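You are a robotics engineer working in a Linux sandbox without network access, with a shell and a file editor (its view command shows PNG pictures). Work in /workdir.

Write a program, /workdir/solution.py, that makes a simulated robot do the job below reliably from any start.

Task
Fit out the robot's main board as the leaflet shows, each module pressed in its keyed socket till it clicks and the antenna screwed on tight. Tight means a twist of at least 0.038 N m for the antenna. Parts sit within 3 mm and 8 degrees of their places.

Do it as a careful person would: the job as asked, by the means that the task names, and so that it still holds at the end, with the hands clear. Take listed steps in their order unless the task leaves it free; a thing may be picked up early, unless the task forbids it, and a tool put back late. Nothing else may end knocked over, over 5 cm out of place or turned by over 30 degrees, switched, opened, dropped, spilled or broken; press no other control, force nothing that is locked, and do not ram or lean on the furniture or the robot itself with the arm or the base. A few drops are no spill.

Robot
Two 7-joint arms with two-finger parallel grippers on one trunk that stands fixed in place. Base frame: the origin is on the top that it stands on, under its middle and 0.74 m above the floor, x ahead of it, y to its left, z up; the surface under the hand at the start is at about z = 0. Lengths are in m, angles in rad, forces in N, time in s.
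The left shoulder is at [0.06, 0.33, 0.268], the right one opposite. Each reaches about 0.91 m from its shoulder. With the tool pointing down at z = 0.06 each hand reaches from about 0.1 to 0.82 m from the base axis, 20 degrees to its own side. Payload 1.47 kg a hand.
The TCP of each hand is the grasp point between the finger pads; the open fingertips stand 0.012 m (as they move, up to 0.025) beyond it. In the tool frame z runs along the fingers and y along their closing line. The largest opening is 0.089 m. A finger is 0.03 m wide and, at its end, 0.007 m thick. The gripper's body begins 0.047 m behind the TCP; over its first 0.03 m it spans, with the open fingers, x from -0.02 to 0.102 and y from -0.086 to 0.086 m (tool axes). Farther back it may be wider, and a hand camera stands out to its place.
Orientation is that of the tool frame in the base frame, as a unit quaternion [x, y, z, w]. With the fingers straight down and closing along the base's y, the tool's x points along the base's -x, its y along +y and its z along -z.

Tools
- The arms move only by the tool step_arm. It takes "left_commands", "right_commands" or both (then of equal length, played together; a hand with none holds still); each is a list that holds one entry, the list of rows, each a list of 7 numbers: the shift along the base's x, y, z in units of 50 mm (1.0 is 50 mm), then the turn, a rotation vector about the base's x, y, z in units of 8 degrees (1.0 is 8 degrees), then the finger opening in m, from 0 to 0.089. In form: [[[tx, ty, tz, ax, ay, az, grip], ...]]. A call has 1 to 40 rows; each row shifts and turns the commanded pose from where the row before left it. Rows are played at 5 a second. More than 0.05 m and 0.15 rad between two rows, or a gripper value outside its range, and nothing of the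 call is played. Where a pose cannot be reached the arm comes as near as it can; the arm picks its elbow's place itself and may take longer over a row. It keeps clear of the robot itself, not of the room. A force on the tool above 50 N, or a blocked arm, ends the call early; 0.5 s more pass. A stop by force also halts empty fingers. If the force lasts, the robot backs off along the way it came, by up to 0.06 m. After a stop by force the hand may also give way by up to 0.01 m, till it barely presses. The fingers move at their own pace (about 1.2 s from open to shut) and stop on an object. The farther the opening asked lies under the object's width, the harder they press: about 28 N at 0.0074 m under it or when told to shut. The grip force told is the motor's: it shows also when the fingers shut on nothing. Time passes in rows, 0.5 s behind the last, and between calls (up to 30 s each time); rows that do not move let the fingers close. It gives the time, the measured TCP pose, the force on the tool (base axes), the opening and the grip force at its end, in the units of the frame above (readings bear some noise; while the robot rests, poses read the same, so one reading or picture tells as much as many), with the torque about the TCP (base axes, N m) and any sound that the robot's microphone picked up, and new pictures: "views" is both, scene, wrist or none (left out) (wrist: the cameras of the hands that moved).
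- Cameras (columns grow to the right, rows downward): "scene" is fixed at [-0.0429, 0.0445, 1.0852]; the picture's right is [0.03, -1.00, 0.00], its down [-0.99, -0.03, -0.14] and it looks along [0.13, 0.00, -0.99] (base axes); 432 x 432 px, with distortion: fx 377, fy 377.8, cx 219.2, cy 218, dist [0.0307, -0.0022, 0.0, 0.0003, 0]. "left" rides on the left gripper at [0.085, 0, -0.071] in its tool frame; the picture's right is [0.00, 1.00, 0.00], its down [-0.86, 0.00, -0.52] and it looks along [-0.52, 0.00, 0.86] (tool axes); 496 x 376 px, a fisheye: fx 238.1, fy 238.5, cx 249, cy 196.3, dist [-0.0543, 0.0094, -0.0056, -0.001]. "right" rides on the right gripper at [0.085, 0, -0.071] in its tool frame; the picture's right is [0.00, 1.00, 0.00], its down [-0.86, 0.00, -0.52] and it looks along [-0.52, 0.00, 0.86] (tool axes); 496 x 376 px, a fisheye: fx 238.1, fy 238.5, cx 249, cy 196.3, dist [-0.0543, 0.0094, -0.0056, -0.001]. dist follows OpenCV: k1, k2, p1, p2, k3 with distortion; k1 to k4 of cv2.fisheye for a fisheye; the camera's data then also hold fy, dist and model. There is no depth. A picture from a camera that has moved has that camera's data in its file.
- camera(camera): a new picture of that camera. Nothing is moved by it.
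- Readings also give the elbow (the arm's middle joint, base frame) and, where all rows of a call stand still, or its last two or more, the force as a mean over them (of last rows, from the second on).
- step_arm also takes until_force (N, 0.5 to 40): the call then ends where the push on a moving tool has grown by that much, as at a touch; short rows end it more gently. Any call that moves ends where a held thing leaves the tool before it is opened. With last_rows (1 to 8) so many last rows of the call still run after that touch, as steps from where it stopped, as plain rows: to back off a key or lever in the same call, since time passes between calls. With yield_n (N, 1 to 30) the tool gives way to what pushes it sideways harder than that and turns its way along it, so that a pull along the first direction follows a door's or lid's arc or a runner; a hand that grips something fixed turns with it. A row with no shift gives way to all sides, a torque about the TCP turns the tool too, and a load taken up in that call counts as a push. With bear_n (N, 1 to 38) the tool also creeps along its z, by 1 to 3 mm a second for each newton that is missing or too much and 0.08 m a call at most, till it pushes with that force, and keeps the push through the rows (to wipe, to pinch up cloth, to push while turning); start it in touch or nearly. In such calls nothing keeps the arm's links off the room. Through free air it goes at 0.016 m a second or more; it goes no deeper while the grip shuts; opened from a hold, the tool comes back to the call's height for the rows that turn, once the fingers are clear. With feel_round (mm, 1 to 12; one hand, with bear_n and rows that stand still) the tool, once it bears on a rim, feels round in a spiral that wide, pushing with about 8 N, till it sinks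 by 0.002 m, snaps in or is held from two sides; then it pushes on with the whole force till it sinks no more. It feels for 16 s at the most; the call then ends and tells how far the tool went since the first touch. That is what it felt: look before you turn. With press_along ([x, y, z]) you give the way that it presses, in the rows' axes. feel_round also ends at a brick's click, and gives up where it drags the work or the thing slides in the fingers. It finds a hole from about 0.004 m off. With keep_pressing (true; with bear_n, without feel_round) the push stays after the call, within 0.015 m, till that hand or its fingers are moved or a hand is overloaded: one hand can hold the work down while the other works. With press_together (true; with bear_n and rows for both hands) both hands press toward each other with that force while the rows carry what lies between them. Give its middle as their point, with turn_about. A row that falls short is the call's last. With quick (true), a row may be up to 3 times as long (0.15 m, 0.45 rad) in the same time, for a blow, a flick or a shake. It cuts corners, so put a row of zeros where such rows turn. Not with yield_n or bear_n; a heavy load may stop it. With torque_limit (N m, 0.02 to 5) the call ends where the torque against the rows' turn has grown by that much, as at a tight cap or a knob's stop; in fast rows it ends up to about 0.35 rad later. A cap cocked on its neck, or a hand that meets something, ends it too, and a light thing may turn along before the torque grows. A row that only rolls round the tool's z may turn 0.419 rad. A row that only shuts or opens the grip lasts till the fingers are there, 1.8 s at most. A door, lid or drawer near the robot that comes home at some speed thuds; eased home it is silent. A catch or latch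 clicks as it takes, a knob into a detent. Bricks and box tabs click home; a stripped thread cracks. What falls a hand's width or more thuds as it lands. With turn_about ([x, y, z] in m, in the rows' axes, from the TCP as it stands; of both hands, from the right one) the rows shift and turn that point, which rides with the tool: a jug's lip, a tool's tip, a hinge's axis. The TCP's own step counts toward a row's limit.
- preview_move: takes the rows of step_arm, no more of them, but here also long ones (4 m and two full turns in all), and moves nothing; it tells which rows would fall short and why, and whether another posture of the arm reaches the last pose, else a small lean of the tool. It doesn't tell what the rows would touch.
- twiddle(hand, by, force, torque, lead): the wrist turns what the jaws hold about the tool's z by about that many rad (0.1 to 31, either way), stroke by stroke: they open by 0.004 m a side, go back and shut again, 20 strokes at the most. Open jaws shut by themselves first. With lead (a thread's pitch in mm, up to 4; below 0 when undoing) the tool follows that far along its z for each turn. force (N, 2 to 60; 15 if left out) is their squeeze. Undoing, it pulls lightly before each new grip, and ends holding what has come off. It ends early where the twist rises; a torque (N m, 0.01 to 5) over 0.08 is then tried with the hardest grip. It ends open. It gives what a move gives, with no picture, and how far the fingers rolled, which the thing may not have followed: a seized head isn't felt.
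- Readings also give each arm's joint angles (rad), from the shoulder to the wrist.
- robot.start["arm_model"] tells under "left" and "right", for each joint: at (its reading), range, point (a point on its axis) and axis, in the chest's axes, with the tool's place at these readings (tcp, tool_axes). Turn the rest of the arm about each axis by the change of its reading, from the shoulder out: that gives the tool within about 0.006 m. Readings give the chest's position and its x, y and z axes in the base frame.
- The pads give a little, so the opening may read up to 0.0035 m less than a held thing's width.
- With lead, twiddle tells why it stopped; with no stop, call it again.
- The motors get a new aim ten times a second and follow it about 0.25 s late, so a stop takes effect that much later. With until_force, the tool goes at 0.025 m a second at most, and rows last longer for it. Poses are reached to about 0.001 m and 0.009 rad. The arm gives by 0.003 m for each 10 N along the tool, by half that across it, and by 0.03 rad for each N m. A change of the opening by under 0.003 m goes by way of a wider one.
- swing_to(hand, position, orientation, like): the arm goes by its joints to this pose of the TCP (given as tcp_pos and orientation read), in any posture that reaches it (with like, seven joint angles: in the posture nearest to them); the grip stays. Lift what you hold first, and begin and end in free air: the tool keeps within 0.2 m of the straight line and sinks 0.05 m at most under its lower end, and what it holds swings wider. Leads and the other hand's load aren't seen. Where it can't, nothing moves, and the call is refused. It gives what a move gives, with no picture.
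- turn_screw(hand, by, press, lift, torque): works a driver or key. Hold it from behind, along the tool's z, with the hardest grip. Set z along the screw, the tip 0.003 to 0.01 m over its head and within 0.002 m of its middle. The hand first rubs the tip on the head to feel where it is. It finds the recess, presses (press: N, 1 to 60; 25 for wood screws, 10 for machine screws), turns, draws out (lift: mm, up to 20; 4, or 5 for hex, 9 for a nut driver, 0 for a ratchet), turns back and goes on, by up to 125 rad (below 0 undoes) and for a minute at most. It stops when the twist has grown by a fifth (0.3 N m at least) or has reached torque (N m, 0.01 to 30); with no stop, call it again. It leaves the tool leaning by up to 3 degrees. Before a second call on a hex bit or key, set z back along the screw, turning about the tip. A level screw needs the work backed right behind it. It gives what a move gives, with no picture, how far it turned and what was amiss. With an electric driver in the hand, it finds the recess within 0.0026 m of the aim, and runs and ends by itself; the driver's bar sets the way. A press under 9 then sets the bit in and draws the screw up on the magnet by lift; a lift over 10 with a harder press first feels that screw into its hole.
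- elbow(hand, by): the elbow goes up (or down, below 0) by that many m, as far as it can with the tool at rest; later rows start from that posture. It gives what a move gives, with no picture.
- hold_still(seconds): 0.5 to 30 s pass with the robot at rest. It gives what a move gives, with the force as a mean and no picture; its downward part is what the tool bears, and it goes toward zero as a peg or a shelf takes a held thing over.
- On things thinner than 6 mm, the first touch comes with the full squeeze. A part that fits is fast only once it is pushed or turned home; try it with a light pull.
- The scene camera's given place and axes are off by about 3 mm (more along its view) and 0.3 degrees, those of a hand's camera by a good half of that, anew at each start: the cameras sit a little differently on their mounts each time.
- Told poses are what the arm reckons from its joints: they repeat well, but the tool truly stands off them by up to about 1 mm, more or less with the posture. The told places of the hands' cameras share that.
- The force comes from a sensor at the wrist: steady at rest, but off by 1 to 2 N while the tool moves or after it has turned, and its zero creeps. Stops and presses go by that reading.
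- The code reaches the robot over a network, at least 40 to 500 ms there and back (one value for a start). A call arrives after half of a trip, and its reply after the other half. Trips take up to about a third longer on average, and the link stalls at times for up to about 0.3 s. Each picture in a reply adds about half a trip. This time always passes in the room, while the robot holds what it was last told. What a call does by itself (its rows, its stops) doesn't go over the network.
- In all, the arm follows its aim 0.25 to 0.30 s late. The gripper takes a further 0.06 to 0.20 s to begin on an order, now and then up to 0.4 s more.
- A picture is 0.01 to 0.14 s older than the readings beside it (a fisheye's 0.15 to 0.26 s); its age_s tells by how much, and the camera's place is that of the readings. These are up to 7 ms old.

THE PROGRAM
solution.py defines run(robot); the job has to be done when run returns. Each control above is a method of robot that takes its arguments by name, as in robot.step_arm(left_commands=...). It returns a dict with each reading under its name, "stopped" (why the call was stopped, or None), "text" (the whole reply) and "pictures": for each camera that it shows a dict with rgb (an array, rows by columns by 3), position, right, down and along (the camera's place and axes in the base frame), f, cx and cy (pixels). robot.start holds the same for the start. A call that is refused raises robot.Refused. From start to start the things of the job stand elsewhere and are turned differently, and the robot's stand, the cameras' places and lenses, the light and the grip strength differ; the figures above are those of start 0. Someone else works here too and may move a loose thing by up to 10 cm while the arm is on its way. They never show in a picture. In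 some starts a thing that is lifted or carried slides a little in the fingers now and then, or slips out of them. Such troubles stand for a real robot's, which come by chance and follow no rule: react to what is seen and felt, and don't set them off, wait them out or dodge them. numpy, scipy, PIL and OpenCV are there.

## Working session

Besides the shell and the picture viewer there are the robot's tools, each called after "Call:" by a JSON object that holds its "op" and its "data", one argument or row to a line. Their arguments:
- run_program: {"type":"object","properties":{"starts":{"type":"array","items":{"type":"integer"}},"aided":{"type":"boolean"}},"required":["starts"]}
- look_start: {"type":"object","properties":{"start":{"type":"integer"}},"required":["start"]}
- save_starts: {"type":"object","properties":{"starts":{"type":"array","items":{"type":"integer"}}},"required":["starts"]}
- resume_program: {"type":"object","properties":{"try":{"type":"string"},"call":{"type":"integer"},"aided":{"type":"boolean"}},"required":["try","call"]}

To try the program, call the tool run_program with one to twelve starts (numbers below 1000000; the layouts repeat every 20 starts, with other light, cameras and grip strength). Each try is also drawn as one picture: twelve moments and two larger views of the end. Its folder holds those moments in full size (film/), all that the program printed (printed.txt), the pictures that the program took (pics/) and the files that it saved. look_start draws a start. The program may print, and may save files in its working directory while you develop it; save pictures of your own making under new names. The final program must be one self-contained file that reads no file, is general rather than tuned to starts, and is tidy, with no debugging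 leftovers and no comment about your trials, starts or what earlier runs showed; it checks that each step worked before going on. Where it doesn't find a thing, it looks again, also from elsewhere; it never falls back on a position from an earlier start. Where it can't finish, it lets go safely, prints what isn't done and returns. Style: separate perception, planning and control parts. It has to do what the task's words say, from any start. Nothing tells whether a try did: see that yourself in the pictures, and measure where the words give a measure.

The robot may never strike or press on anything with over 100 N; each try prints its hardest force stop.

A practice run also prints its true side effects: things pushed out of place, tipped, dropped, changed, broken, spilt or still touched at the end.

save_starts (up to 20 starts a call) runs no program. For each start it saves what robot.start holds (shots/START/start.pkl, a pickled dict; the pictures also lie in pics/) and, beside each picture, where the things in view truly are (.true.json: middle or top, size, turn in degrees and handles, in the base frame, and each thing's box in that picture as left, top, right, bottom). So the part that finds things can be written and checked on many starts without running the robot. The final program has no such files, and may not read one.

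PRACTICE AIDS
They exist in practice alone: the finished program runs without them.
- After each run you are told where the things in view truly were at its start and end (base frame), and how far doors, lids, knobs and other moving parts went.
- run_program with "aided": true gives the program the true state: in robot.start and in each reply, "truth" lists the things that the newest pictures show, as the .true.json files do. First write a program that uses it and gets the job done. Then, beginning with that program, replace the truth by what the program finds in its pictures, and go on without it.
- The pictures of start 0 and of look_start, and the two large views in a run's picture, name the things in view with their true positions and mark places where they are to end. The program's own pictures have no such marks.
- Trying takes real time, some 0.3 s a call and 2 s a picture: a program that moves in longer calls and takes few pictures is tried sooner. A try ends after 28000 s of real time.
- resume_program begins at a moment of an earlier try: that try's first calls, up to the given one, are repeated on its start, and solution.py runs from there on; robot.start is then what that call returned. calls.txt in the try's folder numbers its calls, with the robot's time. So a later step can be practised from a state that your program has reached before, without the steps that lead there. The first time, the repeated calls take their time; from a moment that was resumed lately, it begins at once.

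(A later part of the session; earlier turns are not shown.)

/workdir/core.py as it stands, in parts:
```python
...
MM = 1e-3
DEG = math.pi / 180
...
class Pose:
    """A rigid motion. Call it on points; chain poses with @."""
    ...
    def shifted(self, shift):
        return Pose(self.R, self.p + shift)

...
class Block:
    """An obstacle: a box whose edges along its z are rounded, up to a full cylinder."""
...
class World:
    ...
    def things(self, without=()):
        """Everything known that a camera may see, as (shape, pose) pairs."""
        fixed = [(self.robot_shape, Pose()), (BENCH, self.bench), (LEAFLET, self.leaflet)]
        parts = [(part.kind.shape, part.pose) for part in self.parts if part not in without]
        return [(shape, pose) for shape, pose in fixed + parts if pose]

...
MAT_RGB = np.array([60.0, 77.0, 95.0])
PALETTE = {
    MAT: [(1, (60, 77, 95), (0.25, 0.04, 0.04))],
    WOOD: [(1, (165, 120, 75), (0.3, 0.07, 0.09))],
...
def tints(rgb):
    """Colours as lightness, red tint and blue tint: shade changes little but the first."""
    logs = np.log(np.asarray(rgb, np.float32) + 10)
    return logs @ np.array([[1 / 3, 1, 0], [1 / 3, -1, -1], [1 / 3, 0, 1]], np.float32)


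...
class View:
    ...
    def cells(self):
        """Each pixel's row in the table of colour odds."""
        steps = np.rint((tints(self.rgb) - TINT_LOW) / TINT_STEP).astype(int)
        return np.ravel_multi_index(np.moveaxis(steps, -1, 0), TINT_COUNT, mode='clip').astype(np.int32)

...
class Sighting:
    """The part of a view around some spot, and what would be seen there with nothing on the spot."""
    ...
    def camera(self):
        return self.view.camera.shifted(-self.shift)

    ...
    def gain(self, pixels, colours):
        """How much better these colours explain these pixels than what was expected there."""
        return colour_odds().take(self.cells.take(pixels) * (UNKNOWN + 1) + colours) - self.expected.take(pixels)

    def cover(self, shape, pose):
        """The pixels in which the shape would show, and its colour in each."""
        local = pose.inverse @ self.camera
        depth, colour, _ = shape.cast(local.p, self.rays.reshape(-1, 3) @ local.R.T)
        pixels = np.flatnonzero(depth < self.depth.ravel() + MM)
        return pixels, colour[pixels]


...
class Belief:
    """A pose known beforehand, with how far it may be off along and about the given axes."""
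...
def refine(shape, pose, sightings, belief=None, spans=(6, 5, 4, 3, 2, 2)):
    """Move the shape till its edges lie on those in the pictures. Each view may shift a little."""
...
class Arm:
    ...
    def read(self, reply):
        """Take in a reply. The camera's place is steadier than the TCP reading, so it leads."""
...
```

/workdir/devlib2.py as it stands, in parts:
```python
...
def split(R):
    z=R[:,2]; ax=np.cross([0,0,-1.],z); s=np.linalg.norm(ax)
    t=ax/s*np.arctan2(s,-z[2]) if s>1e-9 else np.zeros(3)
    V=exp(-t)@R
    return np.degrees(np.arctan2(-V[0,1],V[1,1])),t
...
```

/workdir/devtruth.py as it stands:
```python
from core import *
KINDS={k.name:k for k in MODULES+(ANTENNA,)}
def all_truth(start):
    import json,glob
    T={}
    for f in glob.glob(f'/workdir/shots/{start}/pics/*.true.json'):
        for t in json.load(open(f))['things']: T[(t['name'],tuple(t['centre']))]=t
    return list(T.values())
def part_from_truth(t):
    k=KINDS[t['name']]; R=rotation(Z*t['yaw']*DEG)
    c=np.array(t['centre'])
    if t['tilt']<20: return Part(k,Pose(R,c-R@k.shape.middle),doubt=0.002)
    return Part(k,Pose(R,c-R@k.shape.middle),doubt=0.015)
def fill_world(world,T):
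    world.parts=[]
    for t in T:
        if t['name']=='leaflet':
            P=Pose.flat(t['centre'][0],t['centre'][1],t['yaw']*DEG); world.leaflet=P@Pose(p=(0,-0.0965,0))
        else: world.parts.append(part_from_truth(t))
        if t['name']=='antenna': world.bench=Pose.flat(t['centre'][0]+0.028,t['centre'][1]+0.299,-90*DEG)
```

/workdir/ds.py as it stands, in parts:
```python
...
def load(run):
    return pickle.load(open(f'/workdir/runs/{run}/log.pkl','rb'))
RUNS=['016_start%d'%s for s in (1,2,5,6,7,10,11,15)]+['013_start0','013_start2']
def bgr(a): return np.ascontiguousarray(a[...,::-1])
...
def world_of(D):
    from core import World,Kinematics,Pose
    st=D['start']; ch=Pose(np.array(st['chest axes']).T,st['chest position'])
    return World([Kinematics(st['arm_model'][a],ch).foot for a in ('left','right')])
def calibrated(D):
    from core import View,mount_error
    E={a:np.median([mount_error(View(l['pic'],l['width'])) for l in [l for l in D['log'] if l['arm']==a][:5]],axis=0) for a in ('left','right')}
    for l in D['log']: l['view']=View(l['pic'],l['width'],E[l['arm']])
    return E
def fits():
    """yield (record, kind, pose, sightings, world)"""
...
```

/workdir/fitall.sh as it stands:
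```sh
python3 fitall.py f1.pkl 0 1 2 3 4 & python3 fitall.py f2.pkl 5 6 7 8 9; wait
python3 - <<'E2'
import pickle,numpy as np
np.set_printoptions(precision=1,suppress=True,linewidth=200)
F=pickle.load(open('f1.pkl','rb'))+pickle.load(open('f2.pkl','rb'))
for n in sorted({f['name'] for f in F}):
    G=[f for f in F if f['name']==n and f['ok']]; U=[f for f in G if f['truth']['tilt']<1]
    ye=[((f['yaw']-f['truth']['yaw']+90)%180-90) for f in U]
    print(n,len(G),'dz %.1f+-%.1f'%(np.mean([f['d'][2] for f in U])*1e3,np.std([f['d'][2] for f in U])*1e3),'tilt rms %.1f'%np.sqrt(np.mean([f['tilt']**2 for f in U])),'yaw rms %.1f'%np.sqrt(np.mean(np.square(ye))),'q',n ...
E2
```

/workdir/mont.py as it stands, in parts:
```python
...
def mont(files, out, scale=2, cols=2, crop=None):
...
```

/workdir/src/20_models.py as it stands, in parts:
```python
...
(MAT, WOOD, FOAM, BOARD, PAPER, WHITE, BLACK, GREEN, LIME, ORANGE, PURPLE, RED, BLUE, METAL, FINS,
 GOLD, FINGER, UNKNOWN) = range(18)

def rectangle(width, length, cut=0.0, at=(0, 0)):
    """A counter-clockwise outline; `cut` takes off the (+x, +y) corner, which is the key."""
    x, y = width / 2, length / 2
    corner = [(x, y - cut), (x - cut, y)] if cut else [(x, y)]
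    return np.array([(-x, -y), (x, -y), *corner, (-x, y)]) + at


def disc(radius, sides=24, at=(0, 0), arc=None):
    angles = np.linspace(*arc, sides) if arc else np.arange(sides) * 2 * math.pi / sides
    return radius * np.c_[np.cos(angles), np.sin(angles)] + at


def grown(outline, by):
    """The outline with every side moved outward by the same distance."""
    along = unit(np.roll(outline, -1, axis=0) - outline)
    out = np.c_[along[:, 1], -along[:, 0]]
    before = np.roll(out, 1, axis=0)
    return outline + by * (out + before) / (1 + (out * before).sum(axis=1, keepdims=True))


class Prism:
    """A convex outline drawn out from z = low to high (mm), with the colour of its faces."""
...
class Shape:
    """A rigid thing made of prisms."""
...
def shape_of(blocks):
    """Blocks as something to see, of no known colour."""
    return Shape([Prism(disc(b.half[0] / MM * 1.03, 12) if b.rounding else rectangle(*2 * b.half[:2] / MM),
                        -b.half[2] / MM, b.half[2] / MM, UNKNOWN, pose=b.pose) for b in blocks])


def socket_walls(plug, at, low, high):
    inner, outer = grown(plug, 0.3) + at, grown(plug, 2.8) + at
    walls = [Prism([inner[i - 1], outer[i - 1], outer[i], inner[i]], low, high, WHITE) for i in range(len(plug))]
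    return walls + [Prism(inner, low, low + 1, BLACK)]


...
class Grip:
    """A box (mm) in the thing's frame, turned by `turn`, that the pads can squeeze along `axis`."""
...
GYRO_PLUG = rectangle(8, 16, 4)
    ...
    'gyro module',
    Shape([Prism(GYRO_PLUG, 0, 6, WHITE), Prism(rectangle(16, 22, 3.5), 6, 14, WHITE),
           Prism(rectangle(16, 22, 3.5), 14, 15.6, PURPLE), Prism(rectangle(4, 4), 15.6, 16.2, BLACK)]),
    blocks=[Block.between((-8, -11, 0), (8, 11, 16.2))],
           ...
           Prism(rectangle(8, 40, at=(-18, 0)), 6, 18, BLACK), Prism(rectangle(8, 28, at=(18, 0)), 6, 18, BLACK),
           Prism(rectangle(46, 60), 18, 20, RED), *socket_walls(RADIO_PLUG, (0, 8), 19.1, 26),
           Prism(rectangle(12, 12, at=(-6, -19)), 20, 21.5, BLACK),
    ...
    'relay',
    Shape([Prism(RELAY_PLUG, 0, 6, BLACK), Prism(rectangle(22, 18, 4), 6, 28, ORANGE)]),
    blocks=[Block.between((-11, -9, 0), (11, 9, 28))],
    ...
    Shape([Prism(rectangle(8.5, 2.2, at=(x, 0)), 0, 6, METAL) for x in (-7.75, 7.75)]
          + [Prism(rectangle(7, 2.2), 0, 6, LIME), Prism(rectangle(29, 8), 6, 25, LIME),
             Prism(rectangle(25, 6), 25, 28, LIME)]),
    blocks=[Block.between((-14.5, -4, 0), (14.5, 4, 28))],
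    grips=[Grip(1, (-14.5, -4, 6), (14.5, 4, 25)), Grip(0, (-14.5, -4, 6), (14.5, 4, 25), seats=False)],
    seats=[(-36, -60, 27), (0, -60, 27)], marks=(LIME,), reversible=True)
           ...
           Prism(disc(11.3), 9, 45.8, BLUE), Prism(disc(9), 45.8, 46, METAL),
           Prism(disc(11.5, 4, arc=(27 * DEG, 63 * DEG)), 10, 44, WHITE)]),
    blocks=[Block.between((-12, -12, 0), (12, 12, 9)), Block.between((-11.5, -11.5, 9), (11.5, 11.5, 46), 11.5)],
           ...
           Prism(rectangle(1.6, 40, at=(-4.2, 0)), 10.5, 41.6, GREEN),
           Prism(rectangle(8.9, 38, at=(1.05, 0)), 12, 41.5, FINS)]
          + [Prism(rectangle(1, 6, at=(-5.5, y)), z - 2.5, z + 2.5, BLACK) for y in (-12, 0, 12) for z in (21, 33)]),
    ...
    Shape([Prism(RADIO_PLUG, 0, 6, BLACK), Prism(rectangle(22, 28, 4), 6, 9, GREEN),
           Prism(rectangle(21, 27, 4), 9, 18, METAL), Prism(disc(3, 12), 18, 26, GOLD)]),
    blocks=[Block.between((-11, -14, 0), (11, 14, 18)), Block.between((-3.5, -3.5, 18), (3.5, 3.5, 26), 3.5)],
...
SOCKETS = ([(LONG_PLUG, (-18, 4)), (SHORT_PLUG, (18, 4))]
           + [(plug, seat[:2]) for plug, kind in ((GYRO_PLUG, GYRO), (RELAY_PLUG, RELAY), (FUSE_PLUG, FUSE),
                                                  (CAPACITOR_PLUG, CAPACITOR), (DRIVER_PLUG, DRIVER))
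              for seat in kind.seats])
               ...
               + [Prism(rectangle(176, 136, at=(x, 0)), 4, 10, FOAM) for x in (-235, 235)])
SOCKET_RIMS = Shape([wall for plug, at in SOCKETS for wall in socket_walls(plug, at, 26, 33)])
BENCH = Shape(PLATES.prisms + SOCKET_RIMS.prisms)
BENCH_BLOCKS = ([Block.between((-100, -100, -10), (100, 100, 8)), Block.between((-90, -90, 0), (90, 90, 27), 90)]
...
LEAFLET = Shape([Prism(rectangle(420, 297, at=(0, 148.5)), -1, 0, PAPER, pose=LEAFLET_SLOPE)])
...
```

View /workdir/v/a.png

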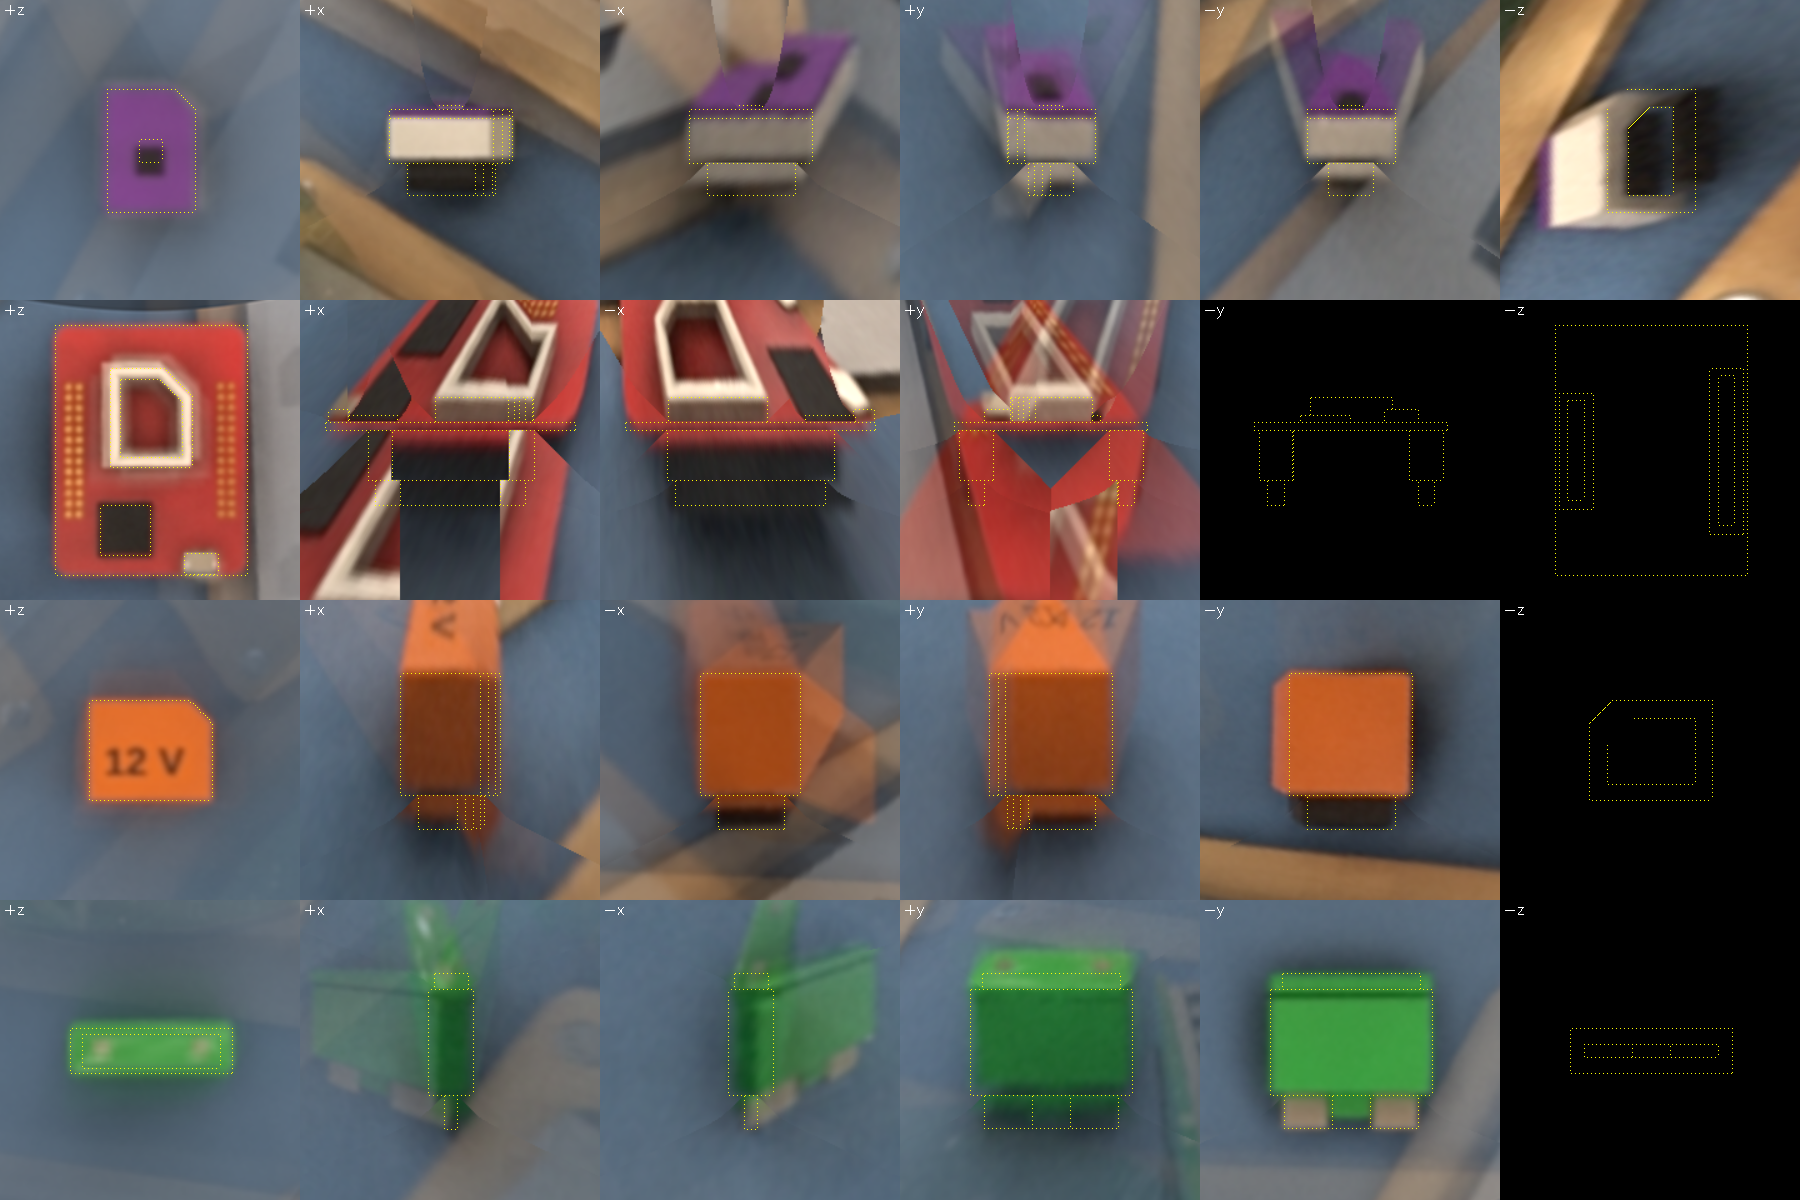

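View /workdir/v/b.png

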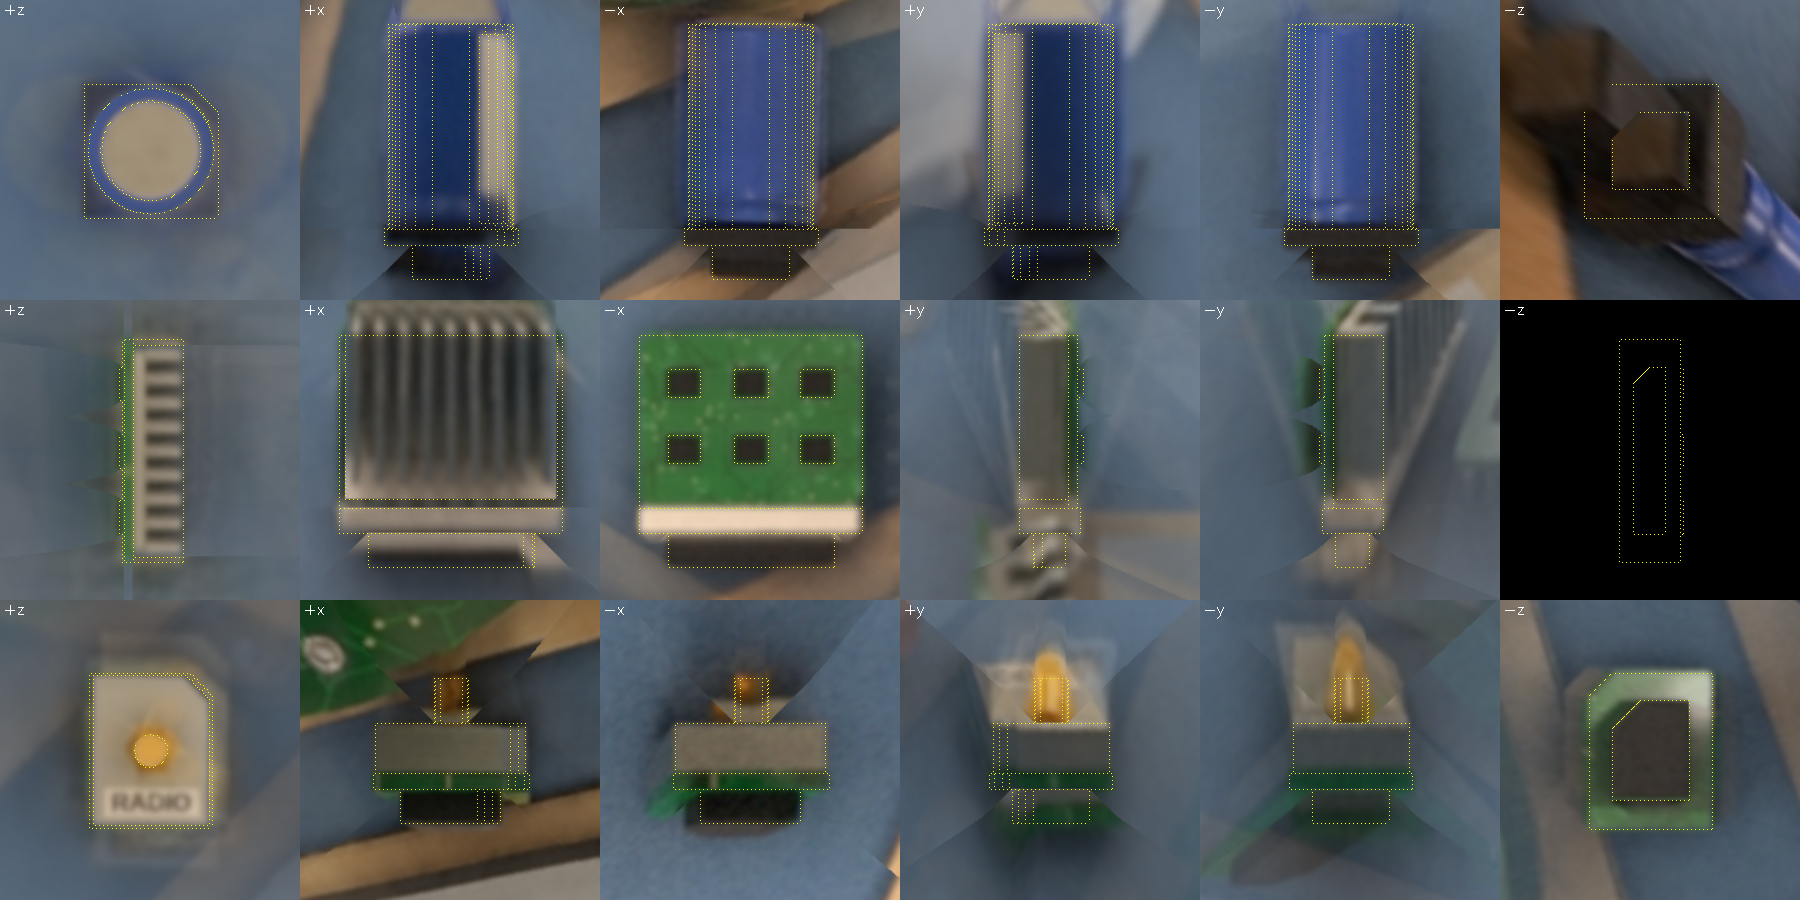

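```bash
cd /workdir; python3 - <<'EOF'
s=open('src/20_models.py').read()
def rep(a,b):
    global s
    assert a in s,a
    s=s.replace(a,b)
rep(""" GOLD, FINGER, UNKNOWN) = range(18)""",""" GOLD, LABEL, PRINT, FINGER, UNKNOWN) = range(20)""")
rep("Prism(GYRO_PLUG, 0, 6, WHITE)","Prism(GYRO_PLUG, 0, 6, BLACK)")
rep("Prism(rectangle(4, 4), 15.6, 16.2, BLACK)","Prism(rectangle(5, 5, at=(0, -2)), 15.6, 16.2, BLACK)")
rep("""    walls = [Prism([inner[i - 1], outer[i - 1], outer[i], inner[i]], low, high, WHITE) for i in range(len(plug))]
    return walls + [Prism(inner, low, low + 1, BLACK)]""","""    return [Prism([inner[i - 1], outer[i - 1], outer[i], inner[i]], low, high, WHITE) for i in range(len(plug))]""")
rep("(0, 8), 19.1, 26)","(0, 8), 20, 26)")
rep("SOCKET_RIMS = Shape([wall for plug, at in SOCKETS for wall in socket_walls(plug, at, 26, 33)])",
"""SOCKET_RIMS = Shape([wall for plug, at in SOCKETS for wall in socket_walls(plug, at, 26, 33)]
                    + [Prism(grown(plug, 0.3) + at, 26, 27, BLACK) for plug, at in SOCKETS])""")
rep("""          + [Prism(rectangle(7, 2.2), 0, 6, LIME), Prism(rectangle(29, 8), 6, 25, LIME),
             Prism(rectangle(25, 6), 25, 28, LIME)]),""","""          + [Prism(rectangle(3, 3, at=(x, 0)), 27, 28.1, METAL) for x in (-9, 9)]
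          + [Prism(rectangle(7, 2.2), 2, 6, LIME), Prism(rectangle(29, 8), 6, 28, LIME)]),""")
rep("Grip(1, (-14.5, -4, 6), (14.5, 4, 25)), Grip(0, (-14.5, -4, 6), (14.5, 4, 25), seats=False)","Grip(1, (-14.5, -4, 6), (14.5, 4, 28)), Grip(0, (-14.5, -4, 6), (14.5, 4, 28), seats=False)")
rep("arc=(27 * DEG, 63 * DEG)), 10, 44, WHITE)","arc=(25 * DEG, 65 * DEG)), 15, 44, WHITE)")
rep("Prism(rectangle(8.9, 38, at=(1.05, 0)), 12, 41.5, FINS)","Prism(rectangle(8.9, 37.4, at=(1.05, 0)), 12, 41.5, FINS)")
rep("Prism(rectangle(21, 27, 4), 9, 18, METAL), Prism(disc(3, 12), 18, 26, GOLD)]),","""Prism(rectangle(21.4, 27.4, 4), 9, 18, METAL), Prism(disc(3.1, 12), 18, 26, GOLD),
           Prism(rectangle(17, 5.4, at=(0, -9.3)), 17, 18.1, LABEL)]),""")
rep("Prism(rectangle(22, 18, 4), 6, 28, ORANGE)]),","""Prism(rectangle(22, 18, 4), 6, 28, ORANGE),
           Prism(rectangle(6.2, 4.6, at=(-4.7, -2.1)), 27, 28.1, PRINT),
           Prism([(3.2, -4.4), (4.6, -4.4), (6.2, 0.2), (1.6, 0.2)], 27, 28.1, PRINT)]),""")
open('src/20_models.py','w').write(s)
s=open('src/28_colours.py').read()
rep("    FINGER:","    LABEL: [(1, (150, 135, 118), (0.25, 0.05, 0.05))],\n    PRINT: [(1, (140, 62, 25), (0.3, 0.15, 0.2))],\n    FINGER:")
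open('src/28_colours.py','w').write(s)
EOF
python3 build.py; bash fitall.sh
cat > samples.py <<'EOF'
from ds import *
from core import *
from devtruth import *
rng=np.random.default_rng(0)
SAMP={c:[] for c in range(UNKNOWN)}
def add(rgb,lab,cap=150,only=None):
    inner=(lab==ndimage.minimum_filter(lab,3))&(lab==ndimage.maximum_filter(lab,3))
    inner|=(rng.random(lab.shape)<0.1)
    for c in np.unique(lab):
        if 0<=c<UNKNOWN and (only is None or c in only):
            px=rgb[inner&(lab==c)]
            n=min(len(px)//(8 if c not in(GOLD,LABEL,PRINT,RED,PURPLE) else 2),cap*(6 if c==RED else 1))
            if n: SAMP[c].append(px[rng.choice(len(px),n,replace=False)])
for f,k,p,S,W in fits():
    for s in S:
        px,col=s.cover(k.shape,p); lab=np.full(s.cells.shape,-1); lab.ravel()[px]=col
        rgb=s.view.rgb[s.top:s.top+lab.shape[0],s.left:s.left+lab.shape[1]]
        if s.gain(px,col).mean()>1.5 if len(px) else False: add(rgb,lab,300)
for r in RUNS:
    D=load(r); W=world_of(D); calibrated(D); fill_world(W,D['truth'])
    cov=[(shape_of([Block(Pose(p=p.middle),[p.kind.shape.reach]*3,p.kind.shape.reach)]),Pose()) for p in W.parts]; W.parts=[]
    for l in D['log'][::2]:
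        v=l['view']; s=Sighting(v,W.things()+v.hand+cov)
        if l['tag'] in('board','survey'):
            s0=Sighting(v,v.hand); b=refine(BENCH,W.bench,[s0],Belief(W.bench,(2*MM,)*3,(0.3*DEG,)*3),spans=(4,3,2)).shifted(s0.shift)
            s=Sighting(v,[(W.robot_shape,Pose()),(BENCH,b),(LEAFLET,W.leaflet)]+v.hand+cov)
        P=v.camera.p+(s.rays@v.camera.R.T)*s.depth[...,None]
        lab=np.where((s.depth>0)&((s.depth<0.3)|(s.colour==PAPER))&(P[...,0]>0)&((P[...,0]<0.52)|(s.colour==PAPER))&(np.abs(P[...,1])<0.5),s.colour,-1)
        add(v.rgb,lab,120,None if l['tag'] in('board','survey') else (MAT,WOOD,FOAM,BOARD,PAPER,FINGER))
pickle.dump({c:np.vstack(v) for c,v in SAMP.items()},open('samples0.pkl','wb'))
EOF
python3 samples.py
cat > train.py <<'EOF'
from ds import *
from core import *
import core
NAMES='MAT WOOD FOAM BOARD PAPER WHITE BLACK GREEN LIME ORANGE PURPLE RED BLUE METAL FINS GOLD LABEL PRINT FINGER'.split()
K=dict(MAT=3,WOOD=3,FOAM=3,BOARD=4,PAPER=4,WHITE=3,BLACK=3,GREEN=4,LIME=4,ORANGE=3,PURPLE=3,RED=3,BLUE=3,METAL=3,FINS=3,GOLD=2,LABEL=2,PRINT=2,FINGER=2)
S={}
for f in sorted(glob.glob('samples*.pkl')):
    for c,v in pickle.load(open(f,'rb')).items(): S.setdefault(c,[]).append(v)
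rng=np.random.default_rng(0); lines=[]; plots=[]
floor=np.array([0.12,0.026,0.026])
for c,n in enumerate(NAMES):
    rgb=np.vstack(S[c]); rgb=rgb[rng.permutation(len(rgb))[:15000]]; F=tints(rgb).astype(float); best=None
    for trial in range(5):
        k=K[n]; mu=F[rng.choice(len(F),k)]; sd=np.tile(F.std(0)+.02,(k,1)); w=np.ones(k)/k
        for it in range(50):
            P=w*np.exp(-(((F[:,None]-mu)/sd)**2).sum(2)/2)/sd.prod(1)/15.75
            tot=P.sum(1)+0.02; Rr=P/tot[:,None]; w=Rr.sum(0)+1e-9
            mu=Rr.T@F/w[:,None]; sd=np.sqrt(np.einsum('nk,nkd->kd',Rr,(F[:,None]-mu)**2)/w[:,None]+floor**2); w/=w.sum()
        ll=np.log(tot).mean()
        if best is None or ll>best[0]: best=(ll,w,mu,sd)
    ll,w,mu,sd=best; items=[]
    for j in np.argsort(-w):
        if w[j]<0.015: continue
        g=mu[j,0]-(mu[j,1]+mu[j,2])/3; col=np.exp([g+mu[j,1],g,g+mu[j,2]])-10
        items.append('(%.2f, (%d, %d, %d), (%.2f, %.3f, %.3f))'%(w[j],*np.round(col),*(sd[j]*1.1)))
    head='    %s: ['%n; rows=[', '.join(items[i:i+2]) for i in range(0,len(items),2)]
    lines.append(head+(',\n'+' '*len(head)).join(rows)+'],')
    o=np.argsort(F[:1600,0]); im=bgr(np.clip(rgb[:1600][o],0,255).astype('u1').reshape(-1,20,3).transpose(1,0,2)) if len(F)>=1600 else np.zeros((20,80,3),'u1')
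    im=cv2.resize(im,(400,80),interpolation=cv2.INTER_NEAREST); cv2.putText(im,'%s %d'%(n,len(F)),(3,14),0,.5,(255,255,255)); plots.append(im)
s=open('src/28_colours.py').read(); s=s[:s.index('PALETTE = {')]+'PALETTE = {\n'+'\n'.join(lines)+'\n}\n'; open('src/28_colours.py','w').write(s)
mont(plots,'v/a.png',1,4)
EOF
python3 train.py; cat src/28_colours.py; python3 build.py; bash fitall.sh
```

```text
1423 lines
BAD 016_start2 9 driver card tilt 87/0 yaw 37/37 q 3.8 margin 209
BAD 016_start7 6 capacitor tilt 1/0 yaw -0/165 q 0.8 margin 182
BAD 016_start10 4 relay tilt 33/0 yaw 124/134 q 4.7 margin 263
BAD 013_start2 6 capacitor tilt 0/0 yaw -73/-73 q 1.9 margin 986
BAD 013_start2 4 relay tilt 76/0 yaw -121/-113 q 3.8 margin 21
capacitor 17 dz 0.6+-0.6 tilt rms 0.3 yaw rms 0.9 q [3.4 4.9] margins [ 216.  273.  558. 1200. 1292. 1417.]
driver card 33 dz -0.3+-0.7 tilt rms 1.2 yaw rms 0.4 q [2.8 3.7] margins [1086. 1193. 2836. 3039. 3067. 3082.]
fuse 16 dz 0.4+-0.4 tilt rms 3.9 yaw rms 0.4 q [3.7 4.1] margins [2843. 3532. 3699. 3794. 3968. 3999.]
gyro module 10 dz 0.0+-0.7 tilt rms 2.0 yaw rms 0.6 q [4.3 5.1] margins [ 582.  819.  843. 1366. 1486. 2085.]
processor board 2 dz 0.2+-0.0 tilt rms 0.5 yaw rms 0.3 q [4.5 4.5] margins [27734. 37460.]
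radio module 9 dz -0.1+-1.0 tilt rms 1.4 yaw rms 0.8 q [2.8 3.5] margins [ 759.  770.  811.  937. 1217. 1460.]
relay 7 dz 0.6+-0.4 tilt rms 0.9 yaw rms 0.4 q [4.5 4.9] margins [ 434.  714.  737. 1232. 1429. 1439.]
# How each colour looks once the picture is balanced on the mat: a mixture of bell curves, each
# given as its share, its middle (red, green, blue) and its spread in lightness, red and blue tint.
MAT_RGB = np.array([60.0, 77.0, 95.0])
PALETTE = {
    MAT: [(0.64, (59, 75, 93), (0.20, 0.042, 0.035)), (0.35, (59, 75, 93), (0.20, 0.042, 0.035)),
          (0.02, (45, 51, 59), (0.37, 0.061, 0.046))],
    WOOD: [(0.48, (128, 88, 49), (0.29, 0.047, 0.049)), (0.42, (145, 105, 64), (0.27, 0.043, 0.061)),
           (0.09, (97, 81, 63), (0.53, 0.076, 0.110))],
    FOAM: [(0.88, (128, 115, 102), (0.22, 0.035, 0.034)), (0.06, (59, 44, 30), (0.40, 0.064, 0.092)),
           (0.06, (64, 54, 45), (0.37, 0.044, 0.046))],
    BOARD: [(0.42, (37, 54, 28), (0.24, 0.091, 0.071)), (0.34, (53, 62, 38), (0.29, 0.097, 0.078)),
            (0.14, (29, 53, 23), (0.23, 0.103, 0.074)), (0.11, (121, 121, 97), (0.40, 0.069, 0.083))],
    PAPER: [(0.76, (189, 166, 143), (0.21, 0.037, 0.034)), (0.16, (66, 60, 38), (0.42, 0.246, 0.100)),
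            (0.07, (111, 93, 71), (0.27, 0.090, 0.066))],
    WHITE: [(0.83, (142, 126, 107), (0.38, 0.043, 0.045)), (0.12, (70, 57, 44), (0.32, 0.094, 0.062)),
            (0.05, (75, 71, 68), (0.34, 0.050, 0.065))],
    BLACK: [(0.62, (25, 21, 17), (0.35, 0.068, 0.087)), (0.23, (14, 14, 14), (0.35, 0.091, 0.122)),
            (0.15, (11, 14, 9), (0.33, 0.299, 0.144))],
    GREEN: [(0.29, (34, 54, 31), (0.39, 0.194, 0.196)), (0.26, (32, 67, 30), (0.27, 0.128, 0.097)),
            (0.26, (7, 41, 19), (0.22, 0.158, 0.119)), (0.19, (9, 36, 21), (0.23, 0.134, 0.098))],
    LIME: [(0.31, (37, 115, 40), (0.18, 0.108, 0.061)), (0.27, (45, 111, 44), (0.19, 0.086, 0.072)),
           (0.25, (16, 63, 26), (0.30, 0.133, 0.157)), (0.18, (35, 76, 43), (0.46, 0.167, 0.210))],
    ORANGE: [(0.55, (160, 62, 17), (0.26, 0.047, 0.122)), (0.26, (121, 50, 21), (0.42, 0.054, 0.108)),
             (0.19, (134, 65, 39), (0.42, 0.069, 0.147))],
    PURPLE: [(0.50, (81, 41, 88), (0.21, 0.057, 0.063)), (0.37, (77, 33, 87), (0.22, 0.050, 0.063)),
             (0.13, (90, 54, 94), (0.27, 0.072, 0.086))],
    RED: [(0.71, (119, 32, 28), (0.26, 0.135, 0.053)), (0.18, (136, 54, 28), (0.26, 0.173, 0.135)),
          (0.10, (131, 57, 51), (0.24, 0.161, 0.071))],
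    BLUE: [(0.40, (24, 37, 72), (0.34, 0.091, 0.062)), (0.35, (17, 35, 78), (0.27, 0.078, 0.058)),
           (0.26, (39, 48, 82), (0.34, 0.071, 0.085))],
    METAL: [(0.72, (111, 97, 77), (0.26, 0.041, 0.052)), (0.18, (136, 128, 113), (0.52, 0.046, 0.059)),
            (0.10, (38, 44, 45), (0.22, 0.065, 0.061))],
    FINS: [(0.63, (79, 71, 60), (0.49, 0.052, 0.065)), (0.29, (37, 40, 40), (0.47, 0.074, 0.079)),
           (0.08, (30, 24, 16), (0.50, 0.063, 0.077))],
    GOLD: [(0.76, (151, 96, 24), (0.28, 0.056, 0.145)), (0.24, (181, 131, 53), (0.29, 0.068, 0.183))],
    LABEL: [(0.85, (124, 109, 91), (0.26, 0.039, 0.041)), (0.15, (96, 81, 63), (0.22, 0.039, 0.053))],
    PRINT: [(0.57, (131, 54, 18), (0.32, 0.066, 0.135)), (0.43, (136, 65, 33), (0.25, 0.068, 0.086))],
    FINGER: [(0.89, (26, 23, 20), (0.23, 0.049, 0.060)), (0.11, (19, 19, 19), (0.24, 0.058, 0.060))],
}
1438 lines
BAD 016_start11 5 capacitor tilt 0/0 yaw 4/94 q 4.6 margin 1431
BAD 013_start2 6 capacitor tilt 0/0 yaw -73/-73 q 1.9 margin 906
BAD 016_start7 6 capacitor tilt 0/0 yaw 166/165 q 1.4 margin 3514
capacitor 16 dz 0.6+-0.6 tilt rms 0.3 yaw rms 2.9 q [3.3 4.9] margins [ 135.  274.  521.  760. 1058. 1256.]
driver card 34 dz -0.3+-0.8 tilt rms 1.1 yaw rms 0.4 q [3.4 4.1] margins [2356. 2397. 3018. 3620. 3740. 3840.]
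fuse 16 dz 0.4+-0.4 tilt rms 2.7 yaw rms 0.6 q [4.3 5.2] margins [2504. 3222. 3567. 3659. 3885. 4007.]
gyro module 10 dz -0.1+-0.6 tilt rms 1.7 yaw rms 0.6 q [4.2 5.2] margins [ 650.  770.  785. 1468. 1688. 2172.]
processor board 2 dz 0.0+-0.0 tilt rms 0.5 yaw rms 0.2 q [5.3 5.3] margins [ 9999. 44615.]
radio module 9 dz -0.0+-0.9 tilt rms 2.6 yaw rms 0.7 q [3.7 4.1] margins [1134. 1143. 1151. 1156. 1710. 1948.]
relay 9 dz 0.4+-0.4 tilt rms 0.7 yaw rms 0.3 q [4.9 5.3] margins [  17.  843.  983.  999. 1509. 1617.]
```

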